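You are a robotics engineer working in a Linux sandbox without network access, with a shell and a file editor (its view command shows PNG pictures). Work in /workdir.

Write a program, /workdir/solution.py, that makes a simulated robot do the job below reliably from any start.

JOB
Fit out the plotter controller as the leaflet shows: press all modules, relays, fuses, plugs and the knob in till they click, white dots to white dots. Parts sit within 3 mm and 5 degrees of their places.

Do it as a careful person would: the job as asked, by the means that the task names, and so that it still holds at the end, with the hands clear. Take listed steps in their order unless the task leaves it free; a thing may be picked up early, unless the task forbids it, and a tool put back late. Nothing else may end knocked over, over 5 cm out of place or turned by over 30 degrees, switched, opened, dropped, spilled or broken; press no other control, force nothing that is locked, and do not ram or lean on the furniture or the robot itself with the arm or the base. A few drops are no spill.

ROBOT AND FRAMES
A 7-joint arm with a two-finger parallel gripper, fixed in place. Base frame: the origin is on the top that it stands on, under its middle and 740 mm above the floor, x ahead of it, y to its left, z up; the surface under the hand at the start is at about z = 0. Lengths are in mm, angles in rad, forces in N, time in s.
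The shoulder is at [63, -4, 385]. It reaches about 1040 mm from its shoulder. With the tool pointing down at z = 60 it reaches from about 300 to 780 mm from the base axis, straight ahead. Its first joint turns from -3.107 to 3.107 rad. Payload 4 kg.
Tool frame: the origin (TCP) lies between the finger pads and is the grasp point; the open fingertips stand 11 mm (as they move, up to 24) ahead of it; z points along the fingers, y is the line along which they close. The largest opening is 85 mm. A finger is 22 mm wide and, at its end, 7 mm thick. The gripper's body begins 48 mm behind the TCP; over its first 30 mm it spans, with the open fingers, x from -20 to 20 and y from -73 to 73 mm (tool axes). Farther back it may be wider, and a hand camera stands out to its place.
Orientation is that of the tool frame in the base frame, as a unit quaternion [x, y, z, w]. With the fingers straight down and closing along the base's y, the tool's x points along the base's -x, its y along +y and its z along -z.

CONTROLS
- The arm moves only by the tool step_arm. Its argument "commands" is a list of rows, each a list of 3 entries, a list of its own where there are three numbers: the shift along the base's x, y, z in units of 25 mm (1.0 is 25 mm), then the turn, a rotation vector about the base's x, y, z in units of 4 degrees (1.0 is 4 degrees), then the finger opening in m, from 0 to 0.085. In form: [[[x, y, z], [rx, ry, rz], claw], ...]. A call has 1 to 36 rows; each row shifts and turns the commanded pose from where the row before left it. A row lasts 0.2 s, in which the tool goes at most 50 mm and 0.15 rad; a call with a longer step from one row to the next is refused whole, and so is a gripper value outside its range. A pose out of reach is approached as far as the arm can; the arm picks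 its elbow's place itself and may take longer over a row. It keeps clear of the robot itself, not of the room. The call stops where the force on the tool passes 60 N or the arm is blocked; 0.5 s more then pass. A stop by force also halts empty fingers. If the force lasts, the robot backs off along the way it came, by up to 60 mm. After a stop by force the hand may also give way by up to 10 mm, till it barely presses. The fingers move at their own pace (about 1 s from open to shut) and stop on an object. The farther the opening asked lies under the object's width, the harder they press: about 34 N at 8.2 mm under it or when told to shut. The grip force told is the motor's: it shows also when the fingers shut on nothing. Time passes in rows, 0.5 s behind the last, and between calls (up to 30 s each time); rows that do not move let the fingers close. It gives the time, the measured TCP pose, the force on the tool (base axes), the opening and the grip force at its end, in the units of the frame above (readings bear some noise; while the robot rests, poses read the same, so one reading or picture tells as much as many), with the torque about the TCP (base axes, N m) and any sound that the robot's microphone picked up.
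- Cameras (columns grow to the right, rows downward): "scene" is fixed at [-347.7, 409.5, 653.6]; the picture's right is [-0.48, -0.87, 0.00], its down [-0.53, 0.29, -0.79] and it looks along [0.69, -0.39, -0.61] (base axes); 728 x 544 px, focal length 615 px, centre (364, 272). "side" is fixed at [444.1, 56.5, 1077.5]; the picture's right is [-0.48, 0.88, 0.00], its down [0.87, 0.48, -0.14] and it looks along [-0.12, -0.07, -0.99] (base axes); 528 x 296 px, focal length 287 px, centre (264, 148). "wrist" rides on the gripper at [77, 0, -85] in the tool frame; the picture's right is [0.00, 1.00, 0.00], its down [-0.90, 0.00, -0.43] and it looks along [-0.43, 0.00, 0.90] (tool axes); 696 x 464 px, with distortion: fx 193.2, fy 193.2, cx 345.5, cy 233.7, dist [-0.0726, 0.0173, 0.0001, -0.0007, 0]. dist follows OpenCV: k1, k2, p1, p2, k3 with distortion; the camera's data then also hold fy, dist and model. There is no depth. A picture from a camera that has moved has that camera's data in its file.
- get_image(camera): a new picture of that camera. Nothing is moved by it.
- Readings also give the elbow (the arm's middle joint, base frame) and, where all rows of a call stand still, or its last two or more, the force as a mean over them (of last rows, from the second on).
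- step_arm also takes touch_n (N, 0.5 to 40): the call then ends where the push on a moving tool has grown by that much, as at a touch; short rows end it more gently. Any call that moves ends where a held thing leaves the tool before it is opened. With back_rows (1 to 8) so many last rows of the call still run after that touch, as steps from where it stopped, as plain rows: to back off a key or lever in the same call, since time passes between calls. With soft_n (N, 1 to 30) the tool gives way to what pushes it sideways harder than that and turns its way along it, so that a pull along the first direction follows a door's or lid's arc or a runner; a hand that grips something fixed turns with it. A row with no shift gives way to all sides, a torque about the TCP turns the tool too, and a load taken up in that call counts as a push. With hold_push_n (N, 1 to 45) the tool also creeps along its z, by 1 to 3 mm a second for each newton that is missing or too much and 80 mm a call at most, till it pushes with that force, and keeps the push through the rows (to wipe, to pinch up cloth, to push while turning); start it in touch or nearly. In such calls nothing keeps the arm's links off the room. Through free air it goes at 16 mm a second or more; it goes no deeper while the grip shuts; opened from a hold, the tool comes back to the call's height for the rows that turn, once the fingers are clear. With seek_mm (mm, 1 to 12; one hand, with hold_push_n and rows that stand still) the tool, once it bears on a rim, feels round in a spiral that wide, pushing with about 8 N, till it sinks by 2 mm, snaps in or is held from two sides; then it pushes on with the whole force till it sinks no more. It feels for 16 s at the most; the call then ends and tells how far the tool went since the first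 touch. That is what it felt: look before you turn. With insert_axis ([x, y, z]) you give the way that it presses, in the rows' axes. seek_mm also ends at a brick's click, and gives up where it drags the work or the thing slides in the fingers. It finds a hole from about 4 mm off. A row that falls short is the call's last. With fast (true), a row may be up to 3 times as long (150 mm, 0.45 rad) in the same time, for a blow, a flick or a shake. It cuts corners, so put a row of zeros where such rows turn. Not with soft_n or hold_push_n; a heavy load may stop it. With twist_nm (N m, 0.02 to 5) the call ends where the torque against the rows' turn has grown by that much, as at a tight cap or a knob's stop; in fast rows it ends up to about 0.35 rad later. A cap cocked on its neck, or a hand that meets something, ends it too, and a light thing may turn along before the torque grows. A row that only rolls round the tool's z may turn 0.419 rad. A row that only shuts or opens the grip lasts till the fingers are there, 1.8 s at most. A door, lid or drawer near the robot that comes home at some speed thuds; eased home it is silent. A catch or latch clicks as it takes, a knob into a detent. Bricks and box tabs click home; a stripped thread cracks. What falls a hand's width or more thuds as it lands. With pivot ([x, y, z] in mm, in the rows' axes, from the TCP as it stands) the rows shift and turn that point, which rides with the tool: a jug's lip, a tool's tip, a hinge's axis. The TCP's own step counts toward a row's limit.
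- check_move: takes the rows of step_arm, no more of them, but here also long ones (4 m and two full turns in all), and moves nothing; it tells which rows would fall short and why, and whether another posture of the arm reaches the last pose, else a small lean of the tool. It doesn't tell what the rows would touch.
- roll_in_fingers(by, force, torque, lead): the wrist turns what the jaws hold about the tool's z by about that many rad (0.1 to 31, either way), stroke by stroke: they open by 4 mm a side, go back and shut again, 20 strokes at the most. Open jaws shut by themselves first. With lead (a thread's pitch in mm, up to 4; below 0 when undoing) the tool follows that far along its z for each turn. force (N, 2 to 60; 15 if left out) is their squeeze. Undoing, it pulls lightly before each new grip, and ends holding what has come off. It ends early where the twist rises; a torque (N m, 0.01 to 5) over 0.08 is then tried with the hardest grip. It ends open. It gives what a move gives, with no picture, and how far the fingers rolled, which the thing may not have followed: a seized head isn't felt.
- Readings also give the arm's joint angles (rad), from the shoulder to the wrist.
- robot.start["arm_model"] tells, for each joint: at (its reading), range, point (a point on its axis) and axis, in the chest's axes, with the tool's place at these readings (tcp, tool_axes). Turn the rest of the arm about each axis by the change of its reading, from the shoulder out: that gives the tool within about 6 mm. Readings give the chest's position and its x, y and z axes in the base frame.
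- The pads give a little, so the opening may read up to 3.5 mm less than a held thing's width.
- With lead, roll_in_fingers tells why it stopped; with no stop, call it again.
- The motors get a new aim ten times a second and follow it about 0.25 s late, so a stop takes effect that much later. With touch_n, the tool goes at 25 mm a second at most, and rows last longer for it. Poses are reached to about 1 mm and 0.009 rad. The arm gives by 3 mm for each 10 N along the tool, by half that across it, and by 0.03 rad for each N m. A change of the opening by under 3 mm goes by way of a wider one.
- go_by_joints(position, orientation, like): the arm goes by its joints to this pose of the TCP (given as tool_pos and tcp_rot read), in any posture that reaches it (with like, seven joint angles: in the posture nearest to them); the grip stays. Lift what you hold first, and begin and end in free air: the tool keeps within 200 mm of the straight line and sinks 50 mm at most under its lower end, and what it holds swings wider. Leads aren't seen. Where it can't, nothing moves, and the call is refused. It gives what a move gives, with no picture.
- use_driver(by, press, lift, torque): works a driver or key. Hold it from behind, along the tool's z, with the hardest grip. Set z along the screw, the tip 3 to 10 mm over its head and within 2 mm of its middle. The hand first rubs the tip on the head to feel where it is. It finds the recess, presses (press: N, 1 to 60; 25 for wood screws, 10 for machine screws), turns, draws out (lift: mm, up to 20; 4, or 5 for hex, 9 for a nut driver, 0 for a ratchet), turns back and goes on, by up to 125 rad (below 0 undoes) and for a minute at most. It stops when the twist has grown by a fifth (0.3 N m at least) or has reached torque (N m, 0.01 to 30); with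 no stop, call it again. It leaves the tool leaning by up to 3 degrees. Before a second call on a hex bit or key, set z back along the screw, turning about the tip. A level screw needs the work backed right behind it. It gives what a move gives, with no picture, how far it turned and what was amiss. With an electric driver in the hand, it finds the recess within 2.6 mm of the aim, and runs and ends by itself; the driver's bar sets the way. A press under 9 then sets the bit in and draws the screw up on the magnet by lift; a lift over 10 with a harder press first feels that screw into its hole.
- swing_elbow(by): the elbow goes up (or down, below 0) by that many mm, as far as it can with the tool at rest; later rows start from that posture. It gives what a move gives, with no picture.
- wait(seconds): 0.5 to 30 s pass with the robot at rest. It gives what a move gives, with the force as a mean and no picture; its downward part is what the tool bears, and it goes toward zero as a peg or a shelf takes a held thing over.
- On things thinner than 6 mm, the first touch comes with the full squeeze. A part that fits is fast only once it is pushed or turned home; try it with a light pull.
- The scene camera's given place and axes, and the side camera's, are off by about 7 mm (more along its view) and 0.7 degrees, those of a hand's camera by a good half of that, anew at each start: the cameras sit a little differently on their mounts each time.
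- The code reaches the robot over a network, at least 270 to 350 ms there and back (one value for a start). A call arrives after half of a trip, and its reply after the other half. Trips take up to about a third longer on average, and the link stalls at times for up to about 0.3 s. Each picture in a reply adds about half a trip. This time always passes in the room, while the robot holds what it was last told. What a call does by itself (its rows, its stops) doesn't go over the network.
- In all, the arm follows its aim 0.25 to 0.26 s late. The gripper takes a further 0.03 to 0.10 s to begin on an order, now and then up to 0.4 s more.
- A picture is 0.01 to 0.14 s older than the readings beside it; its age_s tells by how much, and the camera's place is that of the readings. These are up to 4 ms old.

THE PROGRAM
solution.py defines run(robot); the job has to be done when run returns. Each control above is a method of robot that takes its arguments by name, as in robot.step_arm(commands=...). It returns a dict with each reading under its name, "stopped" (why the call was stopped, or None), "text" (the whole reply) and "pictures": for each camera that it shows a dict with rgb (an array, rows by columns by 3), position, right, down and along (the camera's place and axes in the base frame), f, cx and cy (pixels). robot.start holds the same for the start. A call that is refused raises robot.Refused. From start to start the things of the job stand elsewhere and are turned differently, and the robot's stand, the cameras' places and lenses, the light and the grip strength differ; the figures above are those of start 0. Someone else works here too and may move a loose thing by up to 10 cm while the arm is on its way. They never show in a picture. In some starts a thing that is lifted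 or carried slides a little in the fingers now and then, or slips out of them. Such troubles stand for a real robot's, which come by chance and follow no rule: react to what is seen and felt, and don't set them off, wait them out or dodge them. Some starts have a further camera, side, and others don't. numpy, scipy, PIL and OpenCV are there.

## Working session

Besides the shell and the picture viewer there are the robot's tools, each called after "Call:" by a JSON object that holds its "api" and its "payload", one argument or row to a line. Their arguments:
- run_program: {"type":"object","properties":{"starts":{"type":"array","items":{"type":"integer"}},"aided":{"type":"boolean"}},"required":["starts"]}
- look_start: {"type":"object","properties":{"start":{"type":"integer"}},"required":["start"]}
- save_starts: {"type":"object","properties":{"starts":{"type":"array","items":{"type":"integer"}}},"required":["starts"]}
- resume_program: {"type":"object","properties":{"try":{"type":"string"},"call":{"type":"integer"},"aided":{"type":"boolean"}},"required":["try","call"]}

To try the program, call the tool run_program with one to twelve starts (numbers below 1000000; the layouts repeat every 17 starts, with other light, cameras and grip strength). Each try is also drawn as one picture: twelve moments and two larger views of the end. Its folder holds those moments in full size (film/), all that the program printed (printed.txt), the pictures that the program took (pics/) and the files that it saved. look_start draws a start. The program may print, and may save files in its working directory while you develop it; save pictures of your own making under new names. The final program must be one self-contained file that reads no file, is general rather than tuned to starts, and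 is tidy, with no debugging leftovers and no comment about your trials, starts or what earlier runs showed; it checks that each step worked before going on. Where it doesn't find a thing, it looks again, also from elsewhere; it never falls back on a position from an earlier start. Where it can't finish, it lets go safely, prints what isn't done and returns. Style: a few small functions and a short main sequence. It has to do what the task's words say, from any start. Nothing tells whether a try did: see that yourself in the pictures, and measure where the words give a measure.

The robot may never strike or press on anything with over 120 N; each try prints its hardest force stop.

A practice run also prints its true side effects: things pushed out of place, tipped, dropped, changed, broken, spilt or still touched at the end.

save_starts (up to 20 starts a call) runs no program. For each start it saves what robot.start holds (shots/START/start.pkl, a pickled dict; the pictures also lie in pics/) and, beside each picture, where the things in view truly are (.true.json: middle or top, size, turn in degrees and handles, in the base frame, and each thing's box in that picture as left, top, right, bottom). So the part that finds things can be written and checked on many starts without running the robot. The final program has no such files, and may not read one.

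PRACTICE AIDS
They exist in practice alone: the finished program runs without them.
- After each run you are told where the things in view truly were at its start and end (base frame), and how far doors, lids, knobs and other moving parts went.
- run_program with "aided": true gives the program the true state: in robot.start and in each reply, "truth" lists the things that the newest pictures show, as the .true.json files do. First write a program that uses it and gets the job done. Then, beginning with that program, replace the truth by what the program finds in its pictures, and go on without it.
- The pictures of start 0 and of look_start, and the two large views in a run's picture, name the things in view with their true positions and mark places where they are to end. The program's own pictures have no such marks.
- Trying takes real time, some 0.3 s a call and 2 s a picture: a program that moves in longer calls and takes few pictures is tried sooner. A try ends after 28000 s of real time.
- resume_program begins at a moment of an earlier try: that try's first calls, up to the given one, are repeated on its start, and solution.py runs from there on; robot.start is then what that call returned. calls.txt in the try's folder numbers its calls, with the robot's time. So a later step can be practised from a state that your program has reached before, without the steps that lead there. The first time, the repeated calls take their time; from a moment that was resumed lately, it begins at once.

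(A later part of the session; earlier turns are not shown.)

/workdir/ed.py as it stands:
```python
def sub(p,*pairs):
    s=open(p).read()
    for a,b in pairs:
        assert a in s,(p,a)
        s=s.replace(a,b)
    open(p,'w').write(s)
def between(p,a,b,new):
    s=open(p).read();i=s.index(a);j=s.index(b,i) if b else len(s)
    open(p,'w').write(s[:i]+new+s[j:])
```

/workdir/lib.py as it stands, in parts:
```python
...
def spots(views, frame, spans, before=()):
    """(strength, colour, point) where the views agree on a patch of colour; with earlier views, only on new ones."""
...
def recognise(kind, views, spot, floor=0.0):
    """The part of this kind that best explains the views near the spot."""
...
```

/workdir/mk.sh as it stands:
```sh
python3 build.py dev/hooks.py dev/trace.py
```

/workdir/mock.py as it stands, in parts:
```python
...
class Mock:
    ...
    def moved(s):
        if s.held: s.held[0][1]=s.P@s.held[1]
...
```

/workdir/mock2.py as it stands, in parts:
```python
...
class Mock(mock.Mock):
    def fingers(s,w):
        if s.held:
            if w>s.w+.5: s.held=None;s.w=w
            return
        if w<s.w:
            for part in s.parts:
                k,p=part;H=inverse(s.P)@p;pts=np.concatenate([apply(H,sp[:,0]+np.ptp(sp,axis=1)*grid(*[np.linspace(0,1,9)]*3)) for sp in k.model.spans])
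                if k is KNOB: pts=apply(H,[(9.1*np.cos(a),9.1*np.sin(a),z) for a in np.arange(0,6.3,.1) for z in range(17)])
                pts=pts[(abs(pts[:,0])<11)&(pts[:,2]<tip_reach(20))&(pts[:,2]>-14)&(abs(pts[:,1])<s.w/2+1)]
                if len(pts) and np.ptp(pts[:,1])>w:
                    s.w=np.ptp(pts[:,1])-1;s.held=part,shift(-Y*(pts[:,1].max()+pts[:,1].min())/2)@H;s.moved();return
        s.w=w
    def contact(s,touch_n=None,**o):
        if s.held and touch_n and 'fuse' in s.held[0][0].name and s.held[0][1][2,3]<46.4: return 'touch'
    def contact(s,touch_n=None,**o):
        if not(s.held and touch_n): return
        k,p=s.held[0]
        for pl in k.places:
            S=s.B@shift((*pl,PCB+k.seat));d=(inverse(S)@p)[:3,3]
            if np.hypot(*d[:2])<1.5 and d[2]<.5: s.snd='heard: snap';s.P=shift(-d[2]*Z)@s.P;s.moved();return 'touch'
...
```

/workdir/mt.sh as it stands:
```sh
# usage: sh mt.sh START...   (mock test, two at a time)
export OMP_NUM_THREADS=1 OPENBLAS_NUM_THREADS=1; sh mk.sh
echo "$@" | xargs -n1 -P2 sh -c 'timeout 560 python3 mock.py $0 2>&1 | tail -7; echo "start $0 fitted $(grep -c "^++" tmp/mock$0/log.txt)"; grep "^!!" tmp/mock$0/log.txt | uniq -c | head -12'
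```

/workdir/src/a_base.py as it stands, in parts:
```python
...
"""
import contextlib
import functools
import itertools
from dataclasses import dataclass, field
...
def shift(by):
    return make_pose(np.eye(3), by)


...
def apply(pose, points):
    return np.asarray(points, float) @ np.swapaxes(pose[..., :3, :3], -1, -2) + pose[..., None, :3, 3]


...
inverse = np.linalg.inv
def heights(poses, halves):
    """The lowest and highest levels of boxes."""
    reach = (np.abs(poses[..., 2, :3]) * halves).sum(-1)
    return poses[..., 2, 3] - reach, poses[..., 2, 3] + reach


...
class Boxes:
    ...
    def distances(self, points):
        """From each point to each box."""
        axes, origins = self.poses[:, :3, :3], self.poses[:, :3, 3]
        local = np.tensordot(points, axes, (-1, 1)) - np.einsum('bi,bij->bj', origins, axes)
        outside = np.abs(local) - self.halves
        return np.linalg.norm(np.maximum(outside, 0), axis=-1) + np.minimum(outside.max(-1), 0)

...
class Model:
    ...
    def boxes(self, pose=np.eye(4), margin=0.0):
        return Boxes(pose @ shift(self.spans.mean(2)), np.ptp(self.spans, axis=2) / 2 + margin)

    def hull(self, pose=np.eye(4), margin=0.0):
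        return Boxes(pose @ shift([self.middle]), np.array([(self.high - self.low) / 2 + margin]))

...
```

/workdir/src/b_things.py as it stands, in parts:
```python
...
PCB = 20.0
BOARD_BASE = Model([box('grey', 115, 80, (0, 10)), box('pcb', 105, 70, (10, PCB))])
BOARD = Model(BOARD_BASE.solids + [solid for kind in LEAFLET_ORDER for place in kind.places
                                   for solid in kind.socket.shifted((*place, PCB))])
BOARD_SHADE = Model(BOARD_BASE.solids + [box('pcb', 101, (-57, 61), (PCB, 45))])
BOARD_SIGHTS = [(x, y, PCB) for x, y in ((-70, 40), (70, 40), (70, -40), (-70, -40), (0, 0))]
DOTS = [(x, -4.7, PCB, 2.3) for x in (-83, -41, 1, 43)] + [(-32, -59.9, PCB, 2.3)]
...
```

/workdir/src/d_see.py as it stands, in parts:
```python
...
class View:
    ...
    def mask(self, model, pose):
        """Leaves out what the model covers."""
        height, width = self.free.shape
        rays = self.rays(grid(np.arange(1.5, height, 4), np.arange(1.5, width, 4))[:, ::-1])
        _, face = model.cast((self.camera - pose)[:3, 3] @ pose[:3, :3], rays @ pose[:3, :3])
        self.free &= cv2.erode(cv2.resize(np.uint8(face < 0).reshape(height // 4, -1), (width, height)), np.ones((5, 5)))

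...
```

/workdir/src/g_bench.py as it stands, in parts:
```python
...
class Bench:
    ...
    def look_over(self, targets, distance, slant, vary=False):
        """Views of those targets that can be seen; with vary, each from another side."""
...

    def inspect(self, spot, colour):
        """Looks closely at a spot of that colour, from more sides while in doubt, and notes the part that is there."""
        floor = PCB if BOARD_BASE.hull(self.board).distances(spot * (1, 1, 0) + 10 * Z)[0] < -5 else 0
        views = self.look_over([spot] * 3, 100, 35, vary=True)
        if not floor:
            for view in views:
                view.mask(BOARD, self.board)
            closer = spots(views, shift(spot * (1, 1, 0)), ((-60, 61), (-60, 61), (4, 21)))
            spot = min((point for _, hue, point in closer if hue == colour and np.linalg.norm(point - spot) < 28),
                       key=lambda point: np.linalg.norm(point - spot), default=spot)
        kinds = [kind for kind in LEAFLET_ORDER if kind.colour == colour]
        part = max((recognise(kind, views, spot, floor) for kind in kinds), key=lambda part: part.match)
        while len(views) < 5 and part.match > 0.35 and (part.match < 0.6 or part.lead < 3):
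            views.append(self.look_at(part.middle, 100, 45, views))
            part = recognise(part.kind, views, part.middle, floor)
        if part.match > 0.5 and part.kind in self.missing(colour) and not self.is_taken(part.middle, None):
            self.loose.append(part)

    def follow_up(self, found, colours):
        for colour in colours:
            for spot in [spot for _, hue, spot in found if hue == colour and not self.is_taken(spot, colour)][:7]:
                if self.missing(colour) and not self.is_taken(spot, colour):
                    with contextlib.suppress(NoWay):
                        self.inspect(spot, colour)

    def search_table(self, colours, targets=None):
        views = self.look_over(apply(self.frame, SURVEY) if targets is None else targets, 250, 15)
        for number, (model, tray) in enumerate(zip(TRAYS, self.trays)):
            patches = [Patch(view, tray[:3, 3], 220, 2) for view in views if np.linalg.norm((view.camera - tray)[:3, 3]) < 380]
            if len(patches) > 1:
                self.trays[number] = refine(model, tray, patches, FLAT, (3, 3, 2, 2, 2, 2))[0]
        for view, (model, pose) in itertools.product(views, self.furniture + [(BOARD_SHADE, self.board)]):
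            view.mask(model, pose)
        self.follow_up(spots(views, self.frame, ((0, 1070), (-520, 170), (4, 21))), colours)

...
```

```bash
cd /workdir && grep -v '#' tmp/mock1/log.txt | grep -v -e SLID -e '>> insp' -e '^++' -e '>> p' -e held | cut -c1-150 | sed -n '1,75p'
```

```text
>> explore
  marks 97 [-5.29  2.83 -0.15]
board [ 349.87 -335.06  179.94] mount [ 0.94  2.52  1.04 -0.38  0.31  0.14] frame [ 768.2  -476.08 -179.29] [1. 1. 1.] 30.8
>> survey
  rec 3 motor plug [ 202. -351.    6.] yaw 72.9 up [0. 1. 0.] m 0.95 lead 11.3 4.3 TRUE green motor plug [202.0, -351.0, 6.0] 73.0 90
  rec 3 motor plug [  80. -406.   20.] yaw -37.1 up [-0. -0.  1.] m 0.95 lead 19.7 4.4 TRUE green motor plug [80.0, -406.0, 20.0] -37.0 0
  rec 3 motor plug [  77. -586.   11.] yaw 118.9 up [-0.  0.  1.] m 0.95 lead 19.1 4.2 TRUE green motor plug [77.0, -586.0, 11.0] 119.0 0
  rec 3 motor plug [-106. -328.   11.] yaw 117.0 up [0. 0. 1.] m 0.96 lead 23.0 4.4 TRUE green motor plug [-106.0, -328.0, 11.0] 117.0 0
  rec 3 power plug [ 508. -293.   20.] yaw 104.9 up [-0. -0.  1.] m 0.95 lead 23.7 4.0 TRUE orange power plug [508.0, -293.0, 20.0] 105.0 0
  rec 3 driver [ 585.9 -218.    19.9] yaw 180.0 up [ 0. -0.  1.] m 0.93 lead 27.6 4.8 TRUE purple driver module [586.0, -218.0, 20.0] 180.0 0
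  rec 3 driver [ 617.  -388.    19.9] yaw -140.0 up [-0. -0.  1.] m 0.91 lead 27.4 4.6 TRUE purple driver module [617.0, -388.0, 20.0] -140.0 0
  rec 3 driver [ 247.  -458.    10.9] yaw -79.0 up [0. 0. 1.] m 0.93 lead 23.4 4.7 TRUE purple driver module [247.0, -458.0, 11.0] -79.0 0
  rec 3 driver [ 573.  -161.    10.9] yaw 31.1 up [-0.  0.  1.] m 0.92 lead 29.0 4.6 TRUE purple driver module [573.0, -161.0, 11.0] 31.0 0
  rec 3 yellow fuse [ 293.  -230.9    2.4] yaw 34.1 up [-0.  1.  0.] m 0.94 lead 7.1 2.2 TRUE yellow blade fuse [293.0, -231.0, 3.0] 34.0 90
  rec 3 red fuse [ 663.1 -431.7   -1.8] yaw 41.5 up [ 1.    0.06 -0.07] m 0.44 lead 4.3 2.8 TRUE red processor module [662.0, -430.0, 18.0] -150.0 0
  rec 3 processor [ 662.  -430.    18.2] yaw -150.0 up [ 0. -0.  1.] m 0.92 lead 57.5 9.5 TRUE red processor module [662.0, -430.0, 18.0] -150.0 0
  rec 3 red fuse [ 350.  -169.     2.4] yaw -44.1 up [0. 1. 0.] m 0.95 lead 9.5 2.1 TRUE red blade fuse [350.0, -169.0, 3.0] -44.0 90
  rec 3 processor [ 345.9 -174.5  -10.5] yaw 48.2 up [ 0.92 -0.01  0.4 ] m -0.04 lead 1.5 8.5 TRUE red blade fuse [350.0, -169.0, 3.0] -44.0 90
  rec 3 relay [ 245.  -191.    10.9] yaw 31.8 up [ 0. -0.  1.] m 0.95 lead 35.6 4.0 TRUE blue relay [245.0, -191.0, 11.0] 32.0 0
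  rec 3 relay [  -5.  -269.9   19.9] yaw 112.9 up [-0. -0.  1.] m 0.94 lead 37.4 4.2 TRUE blue relay [-5.0, -270.0, 20.0] 113.0 0
  rec 3 display [ 611. -262.   17.] yaw 12.0 up [-0.  0.  1.] m 0.97 lead 47.4 7.2 TRUE grey display module [611.0, -262.0, 17.0] 12.0 0
  rec 3 knob [ 601.3 -262.    17. ] yaw 165.2 up [ 0.  0. -1.] m 0.73 lead 3.7 3.8 TRUE grey display module [611.0, -262.0, 17.0] 12.0 0
  rec 3 display [-140.7 -304.3   12.5] yaw 43.1 up [ 0.97  0.01 -0.23] m 0.03 lead 3.2 6.6 TRUE none
  rec 3 knob [-201.9 -290.2    9.1] yaw 144.2 up [0. 1. 0.] m 0.00 lead 279.7 3.3 TRUE none
  rec 3 display [  63.  -300.9   10.2] yaw 167.3 up [-0.22  0.94 -0.26] m -0.69 lead 2.4 7.4 TRUE none
  rec 3 knob [  26.4 -285.6    8. ] yaw -147.7 up [-0.  0.  1.] m 0.08 lead 15.0 3.2 TRUE blue relay [-5.0, -270.0, 20.0] 113.0 0
  rec 3 display [357.  -99.   11.4] yaw -104.3 up [ 0.47  0.87 -0.15] m 0.03 lead 2.3 6.9 TRUE none
  rec 3 knob [363.2 -80.5   8. ] yaw -4.7 up [ 0. -0.  1.] m 0.94 lead 58.0 3.1 TRUE none
== motor plug [-106. -328.   11.] yaw 117.0 up [0. 0. 1.] m 0.96 lead 23.0
  grasp True 4 ('12.0', array([ 0.,  0., -1.]), array([ 0.  ,  0.  , 10.75])) 1.0
  marks 26 [ 0.03 -0.01 -0.01]
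== motor plug [  77. -586.   11.] yaw 118.9 up [-0.  0.  1.] m 0.95 lead 19.1
  grasp True 3 ('12.0', array([-0.5 ,  0.  , -0.87]), array([ 7.28,  0.  , 11.56])) 3.1
  marks 19 [ 0.08 -0.03  0.07]
== motor plug [  80. -406.   20.] yaw -37.1 up [-0. -0.  1.] m 0.95 lead 19.7
  grasp True 2 ('12.0', array([ 0.,  0., -1.]), array([ 0.  ,  0.  , 10.75])) 0.2
  marks 13 [ 0.08  0.22 -0.09]
== motor plug [ 202. -351.    6.] yaw 72.9 up [0. 1. 0.] m 0.95 lead 11.3
  grasp True 1 None 0.8
  grasp False 24 ('20.0', array([-0.  , -0.92, -0.38]), array([ 0.  ,  0.53, 17.33])) 2.9
== motor plug [ 523.5 -109.2   11. ] yaw 30.0 up [0. 0. 1.] m 1.00 lead 1.0
  grasp True 1 ('12.0', array([-0.,  0., -1.]), array([-0.  ,  0.  , 10.75])) 0.1
  marks 25 [-0.01  0.05  0.  ]
== power plug [ 508. -293.   20.] yaw 104.9 up [-0. -0.  1.] m 0.95 lead 23.7
  grasp True 1 ('12.0', array([ 0.,  0., -1.]), array([ 0.  ,  0.  , 10.75])) 0.5
  marks 22 [ 0.02 -0.    0.02]
== driver [ 573.  -161.    10.9] yaw 31.1 up [-0.  0.  1.] m 0.92 lead 29.0
  grasp True 4 ('12.0', array([-0., -0., -1.]), array([-0.  ,  2.5 , 11.85])) 2.7
  marks 21 [-0.05 -0.07  0.05]
== driver [ 247.  -458.    10.9] yaw -79.0 up [0. 0. 1.] m 0.93 lead 23.4
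  grasp True 3 ('13.0', array([ 0.,  0., -1.]), array([ 0.  ,  2.5 , 12.55])) 0.1
  marks 23 [ 0.07  0.   -0.  ]
== driver [ 617.  -388.    19.9] yaw -140.0 up [-0. -0.  1.] m 0.91 lead 27.4
  grasp True 2 ('12.0', array([-0., -0., -1.]), array([-0.  ,  2.5 , 11.85])) 0.2
  marks 18 [ 0.05  0.07 -0.04]
== driver [ 585.9 -218.    19.9] yaw 180.0 up [ 0. -0.  1.] m 0.93 lead 27.6
  grasp True 1 ('12.0', array([-0., -0., -1.]), array([-0.  ,  2.5 , 11.85])) 0.1
  marks 19 [-0.04 -0.12  0.01]
== yellow fuse [ 293.  -230.9    2.4] yaw 34.1 up [-0.  1.  0.] m 0.94 lead 7.1
  grasp True 2 None 1.7
  grasp False 7 ('18.8', array([-0., -1., -0.]), array([-0.  , -1.4 ,  4.65])) 0.5
== yellow fuse [ 429.8 -350.3   46.3] yaw 180.0 up [0. 1. 0.] m 1.00 lead 1.0
  grasp True 2 ('18.8', array([-0.  , -0.26, -0.97]), array([-0.  , -0.91,  9.27])) 0.5
!! the fingers did not close on the part
>> survey
>> boardsearch
  rec 3 yellow fuse [ 388.6 -344.    22.4] yaw -77.2 up [-0.  1.  0.] m 0.22 lead 0.0 2.6 TRUE none
  rec 3 yellow fuse [ 427.2 -347.    22.4] yaw 110.9 up [0. 1. 0.] m 0.20 lead 1.4 2.8 TRUE none
  rec 3 yellow fuse [ 384.8 -405.1   10.3] yaw 122.4 up [-0.87  0.46 -0.18] m -0.26 lead 15.5 2.4 TRUE none
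  rec 3 yellow fuse [ 456.9 -350.9    2.4] yaw -94.9 up [0. 1. 0.] m 0.52 lead 6.4 1.6 TRUE none
  rec 4 yellow fuse [ 455.3 -359.4   11.4] yaw 93.7 up [-0.  1.  0.] m 0.15 lead 0.2 2.3 TRUE none
>> survey
== red fuse [ 350.  -169.     2.4] yaw -44.1 up [0. 1. 0.] m 0.95 lead 9.5
  grasp True 2 None 1.0
  grasp False 7 ('18.8', array([-0., -1.,  0.]), array([-0.  , -1.4 , 12.65])) 0.1
```

```bash
cd /workdir && python3 - <<'E'
from ed import *
between('mock2.py',"    def contact(s,touch_n=None,**o):\n        if s.held and","    def contact(s,touch_n=None,**o):\n        if not","")
sub('mock2.py',("    snd=''\n","""        b=k.model.boxes(p);low=heights(b.poses,b.halves)[0].min();m=apply(p,[k.model.middle])
        over=lambda P,h:(abs(apply(inverse(P),m)[0,:2])<h).all()
        fl=43.9 if over(s.B,(115,80)) else 9*any(over(t,(115,120)) for t in s.T)
        if touch_n<3 and low<fl: s.P=shift((fl-low)*Z)@s.P;s.moved();return 'touch'
    snd=''
"""))
sub('src/g_bench.py',("""        floor = PCB if BOARD_BASE.hull(self.board).distances(spot * (1, 1, 0) + 10 * Z)[0] < -5 else 0
        views = self.look_over([spot] * 3, 100, 35, vary=True)
        if not floor:
            for view in views:
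                view.mask(BOARD, self.board)
            closer = spots(views, shift""","""        beyond = BOARD_BASE.hull(self.board).distances(spot * (1, 1, 0) + 10 * Z)[0]
        floors = [0] * int(beyond > -8) + [PCB, PCB + 15] * int(beyond < 0)
        views = self.look_over([spot] * 3, 100, 35, vary=True)
        if beyond > 0:
            closer = spots(self.off_board(views), shift"""),
("""        part = max((recognise(kind, views, spot, floor) for kind in kinds), key=lambda part: part.match)
""","""        part, floor = max(((recognise(kind, views, spot, floor), floor) for kind in kinds for floor in floors),
                          key=lambda pair: pair[0].match)
"""),
("""        for view, (model, pose) in itertools.product(views, self.furniture + [(BOARD_SHADE, self.board)]):
            view.mask(model, pose)
        self.follow_up(spots(views, self.frame""","""        self.follow_up(spots(self.off_board(views), self.frame"""),
("    def inspect(",'''    def off_board(self, views):
        """The views without the board and the furniture."""
        views = [copy.copy(view) for view in views]
        for view, (model, pose) in itertools.product(views, self.furniture + [(BOARD, self.board)]):
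            view.mask(model, pose)
        for view, part in itertools.product(views, self.fitted):
            view.mask(part.kind.model, part.pose)
        return views

    def inspect('''))
sub('src/d_see.py',("self.free &= cv2.erode(","self.free = self.free & cv2.erode("))
sub('src/a_base.py',("import contextlib\n","import contextlib\nimport copy\n"))
between('src/b_things.py',"BOARD_SHADE","BOARD_SIGHTS","")
E
sh mt.sh 12 5
```

```text
start 12 fitted 13
start 5 fitted 9
     12 !! the fingers did not close on the part
     12 !! no way to grasp the yellow fuse
      7 !! the fingers did not close on the part
```

```bash
cd /workdir && for s in 5 12; do grep -v '#' tmp/mock$s/log.txt | grep -B7 -m2 '^!!' | cut -c1-150; done;  grep -B4 -m1 '^!!' tmp/mock12/log.txt | cut -c1-150
```

```text
      SLID [ 9.4  3.6 12. ] 0
++ fitted driver
== yellow fuse [187.1 -93.    2.4] yaw 40.3 up [-0.  1.  0.] m 0.86 lead 6.8
  grasp True 2 None 1.4
  grasp False 8 None 2.9
  grasp False 24 None 2.9
  grasp False 24 None 2.5
!! no way to grasp the yellow fuse
== yellow fuse [187.1 -93.    2.4] yaw 40.3 up [-0.  1.  0.] m 0.86 lead 6.8
  grasp True 2 None 0.6
  grasp False 8 None 2.7
  grasp False 24 None 2.7
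  grasp False 24 None 2.3
!! no way to grasp the yellow fuse
  grasp False 7 ('18.8', array([-0.  , -0.99,  0.13]), array([ 0.  ,  0.  , 12.65])) 0.5
>> pick yellow fuse
  held [ 3.37 -0.   23.66]
>> put
== yellow fuse [ 464.5 -277.    46.3] yaw -105.0 up [0. 1. 0.] m 1.00 lead 1.0
  grasp True 2 ('18.8', array([ 0.  ,  0.38, -0.92]), array([ 0.  ,  1.07, 10.06])) 0.7
>> pick yellow fuse
!! the fingers did not close on the part
--
>> boardsearch
>> inspect yellow [ 451. -283.   44.]
  rec 3 yellow fuse [ 457.9 -279.5   22.4] yaw -104.3 up [0. 1. 0.] m 0.19 lead 2.2 2.7 TRUE none
  rec 3 yellow fuse [ 464.6 -277.    46.4] yaw -105.0 up [0. 1. 0.] m 0.89 lead 20.2 2.6 TRUE none
== yellow fuse [ 464.6 -277.    46.4] yaw -105.0 up [0. 1. 0.] m 0.89 lead 20.2
  grasp True 2 ('18.8', array([-0.  , -0.38, -0.92]), array([-0.  , -1.07, 10.06])) 0.8
>> pick yellow fuse
!! the fingers did not close on the part
    #477 step t1076/304 d [ -0.   0. -20.] g29.8 {'touch_n': 6} -> [442.4, -271.0, 79.4] F [0.0, 0.0, 0.0] w 29.8 0.0 
    #478 shot 141 pick yellow fuse
    #479 step t1078/305 d [ -0.04  -0.05 -24.97] g29.8 {'touch_n': 6} -> [442.3, -271.1, 54.5] F [0.0, 0.0, 0.0] w 29.8 0.0 
    #480 step t1080/305 d [0. 0. 0.] g0.0  -> [442.3, -271.1, 54.5] F [0.0, 0.0, 0.0] w 11.5 34.0 
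!! the fingers did not close on the part
```

```bash
cd /workdir && python3 - <<'E'
from ed import *
sub('mock2.py',("for part in s.parts:","for part in sorted(s.parts,key=lambda p:'fuse' not in p[0].name):"))
E
sh mk.sh
```

```text
(no output)
```

Call:
{"api": "run_program", "payload": {
  "starts": [3,4,6,9,10,11],
  "aided": true
}}

```text
start 3: the program ran to its end; ended at 2080 s after 772 calls; force stops 0; side effects: none; picture: runs/014_start3/film.png
truly, at the start (base frame, mm): controller main board middle [450.0, -285.0, 21.0], turned 180.0 degrees; purple driver module middle [822.0, -287.0, 20.0], turned -94.0 degrees; purple driver module middle [703.0, -219.0, 20.0], turned 93.0 degrees; purple driver module middle [773.0, -159.0, 20.0], turned -33.0 degrees; purple driver module middle [327.0, -403.0, 11.0], turned -75.0 degrees; green motor plug middle [203.0, -145.0, 20.0], turned -156.0 degrees; green motor plug middle [93.0, -238.0, 20.0], turned 169.0 degrees; green motor plug middle [338.0, -132.0, 6.0], turned -118.0 degrees; green motor plug middle [222.0, -286.0, 20.0], turned 157.0 degrees; orange power plug middle [361.0, -90.0, 11.0], turned 28.0 degrees; red blade fuse middle [114.0, -170.0, 12.0], turned 163.0 degrees; yellow blade fuse middle [318.0, -27.0, 3.0], turned -155.0 degrees; blue relay middle [106.0, -360.0, 17.0], turned 90.0 degrees; blue relay middle [300.0, -204.0, 20.0], turned 28.0 degrees; red processor module middle [455.0, -165.0, 9.0], turned -28.0 degrees; grey display module middle [626.0, -205.0, 17.0], turned -123.0 degrees
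truly, at the end (base frame, mm): controller main board middle [450.0, -285.0, 21.0], turned -180.0 degrees; purple driver module middle [446.0, -295.0, 33.0], turned -180.0 degrees; purple driver module middle [530.0, -295.0, 33.0], turned -180.0 degrees; purple driver module middle [404.0, -295.0, 33.0], turned -180.0 degrees; purple driver module middle [426.0, -326.0, 30.0], turned -84.0 degrees; green motor plug middle [446.0, -339.0, 34.0], turned 180.0 degrees; green motor plug middle [530.0, -339.0, 34.0], turned 180.0 degrees; green motor plug middle [488.0, -339.0, 34.0], turned 180.0 degrees; green motor plug middle [404.0, -339.0, 34.0], turned 180.0 degrees; orange power plug middle [364.0, -339.0, 34.0], turned 180.0 degrees; red blade fuse middle [114.0, -170.0, 12.0], turned 163.0 degrees; yellow blade fuse middle [365.0, -275.0, 33.0], turned -180.0 degrees; blue relay middle [362.0, -241.0, 33.0], turned -180.0 degrees; blue relay middle [394.0, -241.0, 33.0], turned 180.0 degrees; red processor module middle [527.0, -243.0, 31.0], turned 180.0 degrees; grey display module middle [468.0, -243.0, 31.0], turned -180.0 degrees

start 4: the program ran to its end; ended at 5983 s after 1746 calls; force stops 0; side effects: plotter plug on the floor; picture: runs/014_start4/film.png
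truly, at the start (base frame, mm): controller main board middle [439.0, -115.0, 21.0], turned 99.0 degrees; purple driver module middle [829.0, -445.0, 11.0], turned -151.0 degrees; purple driver module middle [672.0, -96.0, 11.0], turned -126.0 degrees; purple driver module middle [381.0, -322.0, 11.0], turned -91.0 degrees; purple driver module middle [700.0, -204.0, 20.0], turned 97.0 degrees; green motor plug middle [246.0, -244.0, 20.0], turned 69.0 degrees; green motor plug middle [50.0, -272.0, 6.0], turned 118.0 degrees; green motor plug middle [81.0, -408.0, 6.0], turned 17.0 degrees; green motor plug middle [35.0, -207.0, 6.0], turned -93.0 degrees; orange power plug middle [581.0, -255.0, 11.0], turned 56.0 degrees; red blade fuse middle [129.0, -397.0, 3.0], turned 93.0 degrees; yellow blade fuse middle [345.0, -373.0, 3.0], turned 117.0 degrees; blue relay middle [440.0, -371.0, 11.0], turned 13.0 degrees; blue relay middle [207.0, -485.0, 11.0], turned 137.0 degrees; red processor module middle [649.0, -165.0, 18.0], turned 75.0 degrees; grey display module middle [795.0, -183.0, 17.0], turned 24.0 degrees
truly, at the end (base frame, mm): controller main board middle [436.0, -114.0, 21.0], turned 98.0 degrees; purple driver module middle [829.0, -445.0, 11.0], turned -151.0 degrees; purple driver module middle [650.0, -14.0, 11.0], turned -121.0 degrees; purple driver module middle [381.0, -322.0, 11.0], turned -91.0 degrees; purple driver module middle [700.0, -204.0, 20.0], turned 97.0 degrees; green motor plug middle [376.0, -76.0, 34.0], turned 98.0 degrees; green motor plug middle [478.0, 301.0, -734.0], turned -82.0 degrees; green motor plug middle [81.0, -408.0, 6.0], turned 17.0 degrees; green motor plug middle [381.0, -118.0, 34.0], turned 98.0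 degrees; orange power plug middle [581.0, -255.0, 11.0], turned 56.0 degrees; red blade fuse middle [129.0, -397.0, 3.0], turned 93.0 degrees; blue relay middle [440.0, -371.0, 11.0], turned 13.0 degrees; blue relay middle [207.0, -485.0, 11.0], turned 137.0 degrees; red processor module middle [487.0, -185.0, 31.0], turned 98.0 degrees; grey display module middle [480.0, -127.0, 31.0], turned 97.0 degrees; black menu knob middle [613.0, -254.0, 17.0], turned 100.0 degrees

start 6: the program ran to its end; ended at 2846 s after 884 calls; force stops 0; side effects: none; picture: runs/014_start6/film.png
truly, at the start (base frame, mm): controller main board middle [350.0, -335.0, 21.0], turned 180.0 degrees; purple driver module middle [612.0, -235.0, 20.0], turned 71.0 degrees; purple driver module middle [710.0, -231.0, 20.0], turned 75.0 degrees; purple driver module middle [542.0, -207.0, 20.0], turned -97.0 degrees; purple driver module middle [589.0, -144.0, 11.0], turned 83.0 degrees; green motor plug middle [-70.0, -296.0, 11.0], turned -120.0 degrees; green motor plug middle [144.0, -219.0, 20.0], turned -133.0 degrees; green motor plug middle [81.0, -264.0, 20.0], turned 113.0 degrees; green motor plug middle [220.0, -279.0, 6.0], turned -92.0 degrees; orange power plug middle [348.0, -152.0, 11.0], turned 174.0 degrees; red blade fuse middle [235.0, -226.0, 3.0], turned -163.0 degrees; yellow blade fuse middle [-5.0, -422.0, 12.0], turned -148.0 degrees; blue relay middle [415.0, -108.0, 11.0], turned -118.0 degrees; blue relay middle [81.0, -498.0, 11.0], turned -117.0 degrees; red processor module middle [586.0, -339.0, 18.0], turned 55.0 degrees; grey display module middle [511.0, -307.0, 17.0], turned -10.0 degrees
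truly, at the end (base frame, mm): controller main board middle [350.0, -335.0, 21.0], turned -180.0 degrees; purple driver module middle [430.0, -345.0, 33.0], turned -180.0 degrees; purple driver module middle [388.0, -345.0, 33.0], turned -180.0 degrees; purple driver module middle [304.0, -345.0, 33.0], turned 180.0 degrees; purple driver module middle [346.0, -345.0, 33.0], turned 180.0 degrees; green motor plug middle [388.0, -389.0, 34.0], turned 180.0 degrees; green motor plug middle [346.0, -389.0, 34.0], turned -180.0 degrees; green motor plug middle [304.0, -389.0, 34.0], turned -180.0 degrees; green motor plug middle [430.0, -389.0, 34.0], turned -180.0 degrees; orange power plug middle [264.0, -389.0, 34.0], turned 180.0 degrees; red blade fuse middle [235.0, -226.0, 3.0], turned -163.0 degrees; yellow blade fuse middle [264.0, -325.0, 32.0], turned -180.0 degrees; blue relay middle [262.0, -291.0, 33.0], turned 180.0 degrees; blue relay middle [294.0, -291.0, 33.0], turned 180.0 degrees; red processor module middle [427.0, -293.0, 31.0], turned 180.0 degrees; grey display module middle [511.0, -307.0, 17.0], turned -11.0 degrees

start 9: the program ran to its end; ended at 2037 s after 557 calls; force stops 0; side effects: none; picture: runs/014_start9/film.png
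truly, at the start (base frame, mm): controller main board middle [285.0, 400.0, 21.0], turned -90.0 degrees; purple driver module middle [142.0, 601.0, 20.0], turned -57.0 degrees; purple driver module middle [224.0, 711.0, 20.0], turned -31.0 degrees; purple driver module middle [399.0, 636.0, 8.0], turned -154.0 degrees; purple driver module middle [167.0, 651.0, 20.0], turned -159.0 degrees; green motor plug middle [146.0, 486.0, 11.0], turned 111.0 degrees; green motor plug middle [395.0, 478.0, 11.0], turned 4.0 degrees; green motor plug middle [107.0, 259.0, 11.0], turned 89.0 degrees; green motor plug middle [446.0, 5.0, 11.0], turned -125.0 degrees; orange power plug middle [339.0, 205.0, 20.0], turned -151.0 degrees; red blade fuse middle [358.0, 153.0, 12.0], turned -27.0 degrees; yellow blade fuse middle [184.0, 285.0, 3.0], turned -56.0 degrees; blue relay middle [89.0, 453.0, 11.0], turned 120.0 degrees; blue relay middle [291.0, 192.0, 20.0], turned -107.0 degrees; red processor module middle [83.0, 697.0, 9.0], turned 9.0 degrees; grey display module middle [440.0, 723.0, 8.0], turned -100.0 degrees
truly, at the end (base frame, mm): controller main board middle [285.0, 400.0, 21.0], turned -90.0 degrees; purple driver module middle [295.0, 480.0, 33.0], turned -90.0 degrees; purple driver module middle [295.0, 438.0, 33.0], turned -90.0 degrees; purple driver module middle [460.0, 652.0, 8.0], turned -155.0 degrees; purple driver module middle [295.0, 396.0, 33.0], turned -90.0 degrees; green motor plug middle [339.0, 396.0, 34.0], turned -90.0 degrees; green motor plug middle [339.0, 438.0, 34.0], turned -90.0 degrees; green motor plug middle [339.0, 354.0, 34.0], turned -90.0 degrees; green motor plug middle [339.0, 480.0, 34.0], turned -90.0 degrees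; orange power plug middle [339.0, 314.0, 34.0], turned -90.0 degrees; yellow blade fuse middle [184.0, 285.0, 3.0], turned -56.0 degrees; blue relay middle [241.0, 344.0, 33.0], turned -90.0 degrees; blue relay middle [241.0, 312.0, 33.0], turned -90.0 degrees; red processor module middle [243.0, 477.0, 31.0], turned -90.0 degrees; grey display module middle [440.0, 723.0, 8.0], turned -100.0 degrees; black menu knob middle [241.0, 375.0, 40.0], turned 163.0 degrees

start 10: the program ran to its end; ended at 1659 s after 611 calls; force stops 0; side effects: none; picture: runs/014_start10/film.png
truly, at the start (base frame, mm): controller main board middle [357.0, 81.0, 21.0], turned 135.0 degrees; purple driver module middle [165.0, 123.0, 20.0], turned -144.0 degrees; purple driver module middle [53.0, 269.0, 20.0], turned -162.0 degrees; purple driver module middle [269.0, 421.0, 11.0], turned 55.0 degrees; purple driver module middle [432.0, 167.0, 11.0], turned -36.0 degrees; green motor plug middle [309.0, -72.0, 11.0], turned 140.0 degrees; green motor plug middle [557.0, -98.0, 20.0], turned -128.0 degrees; green motor plug middle [515.0, 116.0, 11.0], turned -72.0 degrees; green motor plug middle [485.0, -236.0, 20.0], turned 45.0 degrees; orange power plug middle [689.0, 40.0, 11.0], turned 12.0 degrees; red blade fuse middle [563.0, -2.0, 12.0], turned -90.0 degrees; yellow blade fuse middle [638.0, -179.0, 12.0], turned -137.0 degrees; blue relay middle [333.0, -102.0, 11.0], turned 97.0 degrees; blue relay middle [817.0, -90.0, 11.0], turned -98.0 degrees; red processor module middle [121.0, 253.0, 18.0], turned -76.0 degrees; grey display module middle [285.0, 465.0, 8.0], turned -37.0 degrees
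truly, at the end (base frame, mm): controller main board middle [357.0, 81.0, 21.0], turned 135.0 degrees; purple driver module middle [318.0, 107.0, 33.0], turned 135.0 degrees; purple driver module middle [347.0, 77.0, 33.0], turned 135.0 degrees; purple driver module middle [377.0, 47.0, 33.0], turned 135.0 degrees; purple driver module middle [406.0, 17.0, 33.0], turned 135.0 degrees; green motor plug middle [286.0, 76.0, 34.0], turned 135.0 degrees; green motor plug middle [375.0, -14.0, 34.0], turned 134.0 degrees; green motor plug middle [316.0, 46.0, 34.0], turned 135.0 degrees; green motor plug middle [345.0, 16.0, 34.0], turned 135.0 degrees; orange power plug middle [258.0, 104.0, 34.0], turned 134.0 degrees; red blade fuse middle [281.0, 127.0, 32.0], turned -45.0 degrees; yellow blade fuse middle [304.0, 149.0, 32.0], turned -45.0 degrees; blue relay middle [349.0, 152.0, 33.0], turned 134.0 degrees; blue relay middle [327.0, 175.0, 33.0], turned 135.0 degrees; red processor module middle [441.0, 56.0, 31.0], turned 135.0 degrees; grey display module middle [400.0, 98.0, 31.0], turned 135.0 degrees

start 11: the program crashed; ended at 227 s after 80 calls; force stops 1, the hardest at 63 N; side effects: plotter leaflet is still touched; picture: runs/014_start11/film.png
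truly, at the start (base frame, mm): controller main board middle [330.0, 211.0, 21.0], turned 6.0 degrees; purple driver module middle [403.0, 517.0, 20.0], turned 77.0 degrees; purple driver module middle [298.0, 462.0, 20.0], turned 130.0 degrees; purple driver module middle [476.0, 354.0, 11.0], turned 159.0 degrees; purple driver module middle [237.0, 494.0, 20.0], turned -108.0 degrees; green motor plug middle [354.0, -204.0, 6.0], turned -94.0 degrees; green motor plug middle [246.0, -171.0, 20.0], turned -111.0 degrees; green motor plug middle [171.0, -4.0, 11.0], turned 83.0 degrees; green motor plug middle [271.0, -107.0, 20.0], turned -164.0 degrees; orange power plug middle [331.0, -88.0, 20.0], turned 165.0 degrees; red blade fuse middle [412.0, -195.0, 3.0], turned 168.0 degrees; yellow blade fuse middle [206.0, -237.0, 3.0], turned -177.0 degrees; blue relay middle [138.0, 261.0, 11.0], turned 3.0 degrees; blue relay middle [283.0, -192.0, 10.0], turned -9.0 degrees; red processor module middle [20.0, 442.0, 9.0], turned 119.0 degrees; grey display module middle [334.0, 402.0, 17.0], turned 151.0 degrees
truly, at the end (base frame, mm): controller main board middle [330.0, 211.0, 21.0], turned 6.0 degrees; purple driver module middle [403.0, 517.0, 20.0], turned 77.0 degrees; purple driver module middle [298.0, 462.0, 20.0], turned 130.0 degrees; purple driver module middle [476.0, 354.0, 11.0], turned 159.0 degrees; purple driver module middle [237.0, 494.0, 20.0], turned -108.0 degrees; green motor plug middle [354.0, -204.0, 6.0], turned -94.0 degrees; green motor plug middle [246.0, -171.0, 20.0], turned -111.0 degrees; green motor plug middle [171.0, -4.0, 11.0], turned 83.0 degrees; green motor plug middle [213.0, -73.0, 20.0], turned -170.0 degrees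; orange power plug middle [331.0, -88.0, 20.0], turned 165.0 degrees; red blade fuse middle [412.0, -195.0, 3.0], turned 168.0 degrees; blue relay middle [138.0, 261.0, 11.0], turned 3.0 degrees; blue relay middle [283.0, -192.0, 10.0], turned -9.0 degrees; red processor module middle [20.0, 442.0, 9.0], turned 119.0 degrees; grey display module middle [334.0, 402.0, 17.0], turned 151.0 degrees; black menu knob middle [464.0, 464.0, 8.0], turned -139.0 degrees
Traceback (most recent call last):
  File "solution.py", line 1407, in run
    try: _run(Spy(robot))
         ~~~~^^^^^^^^^^^^
  File "solution.py", line 1331, in run
    bench.search_table([*HUES, 'black'])
    ~~~~~~~~~~~~~~~~~~^^^^^^^^^^^^^^^^^^
  File "solution.py", line 1375, in g
    t=_time.process_time();r=f(*a,**k)
                             ~^^^^^^^^
  File "solution.py", line 1082, in search_table
    self.follow_up(spots(self.off_board(views), self.frame, ((0, 1070), (-520, 170), (4, 21))), colours)
    ~~~~~~~~~~~~~~^^^^^^^^^^^^^^^^^^^^^^^^^^^^^^^^^^^^^^^^^^^^^^^^^^^^^^^^^^^^^^^^^^^^^^^^^^^^^^^^^^^^^^
  File "solution.py", line 1074, in follow_up
    self.inspect(spot, colour)
    ~~~~~~~~~~~~^^^^^^^^^^^^^^
  File "solution.py", line 1375, in g
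    t=_time.process_time();r=f(*a,**k)
                             ~^^^^^^^^
  File "solution.py", line 1055, in inspect
    views = self.look_over([spot] * 3, 100, 35, vary=True)
  File "solution.py", line 983, in look_over
    views.append(self.look_at(target, distance, slant, views if vary else ()))
                 ~~~~~~~~~~~~^^^^^^^^^^^^^^^^^^^^^^^^^^^^^^^^^^^^^^^^^^^^^^^^
  File "solution.py", line 974, in look_at
    arm.travel(poses[some[best]], postures[best], obstacles)
    ~~~~~~~~~~^^^^^^^^^^^^^^^^^^^^^^^^^^^^^^^^^^^^^^^^^^^^^^
  File "solution.py", line 510, in travel
    raise Setback(self.stopped)
<run_path>.Setback: the force on the tool passed its limit at 63 N (the readings are from after the stop); the commanded pose is now the measured one
```

```bash
cd /workdir; ls; wc -l src/*.py; ls runs | tail -20
```

```text
ba.py
body.py
build.py
dev
devlib.py
dump.py
ed.py
ev1.py
fitdim.py
geo.py
kin.py
lib.py
mk.sh
mkworld.py
mock.py
mock2.py
mont.py
mt.sh
pics
prof.py
runs
shots
solution.py
src
start0
t1.py
t2.py
t3.py
tmp
viz.py
  182 src/a_base.py
  122 src/b_things.py
  211 src/c_arm.py
  132 src/d_see.py
  129 src/e_fit.py
  143 src/f_parts.py
  201 src/g_bench.py
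   89 src/h_grasp.py
  128 src/i_job.py
 1337 total
010_start8
011_start0
011_start1
011_start11
011_start12
011_start13
011_start2
011_start5
011_start7
011_start8
012_start1
012_start7
013_start1
013_start7
014_start10
014_start11
014_start3
014_start4
014_start6
014_start9
```

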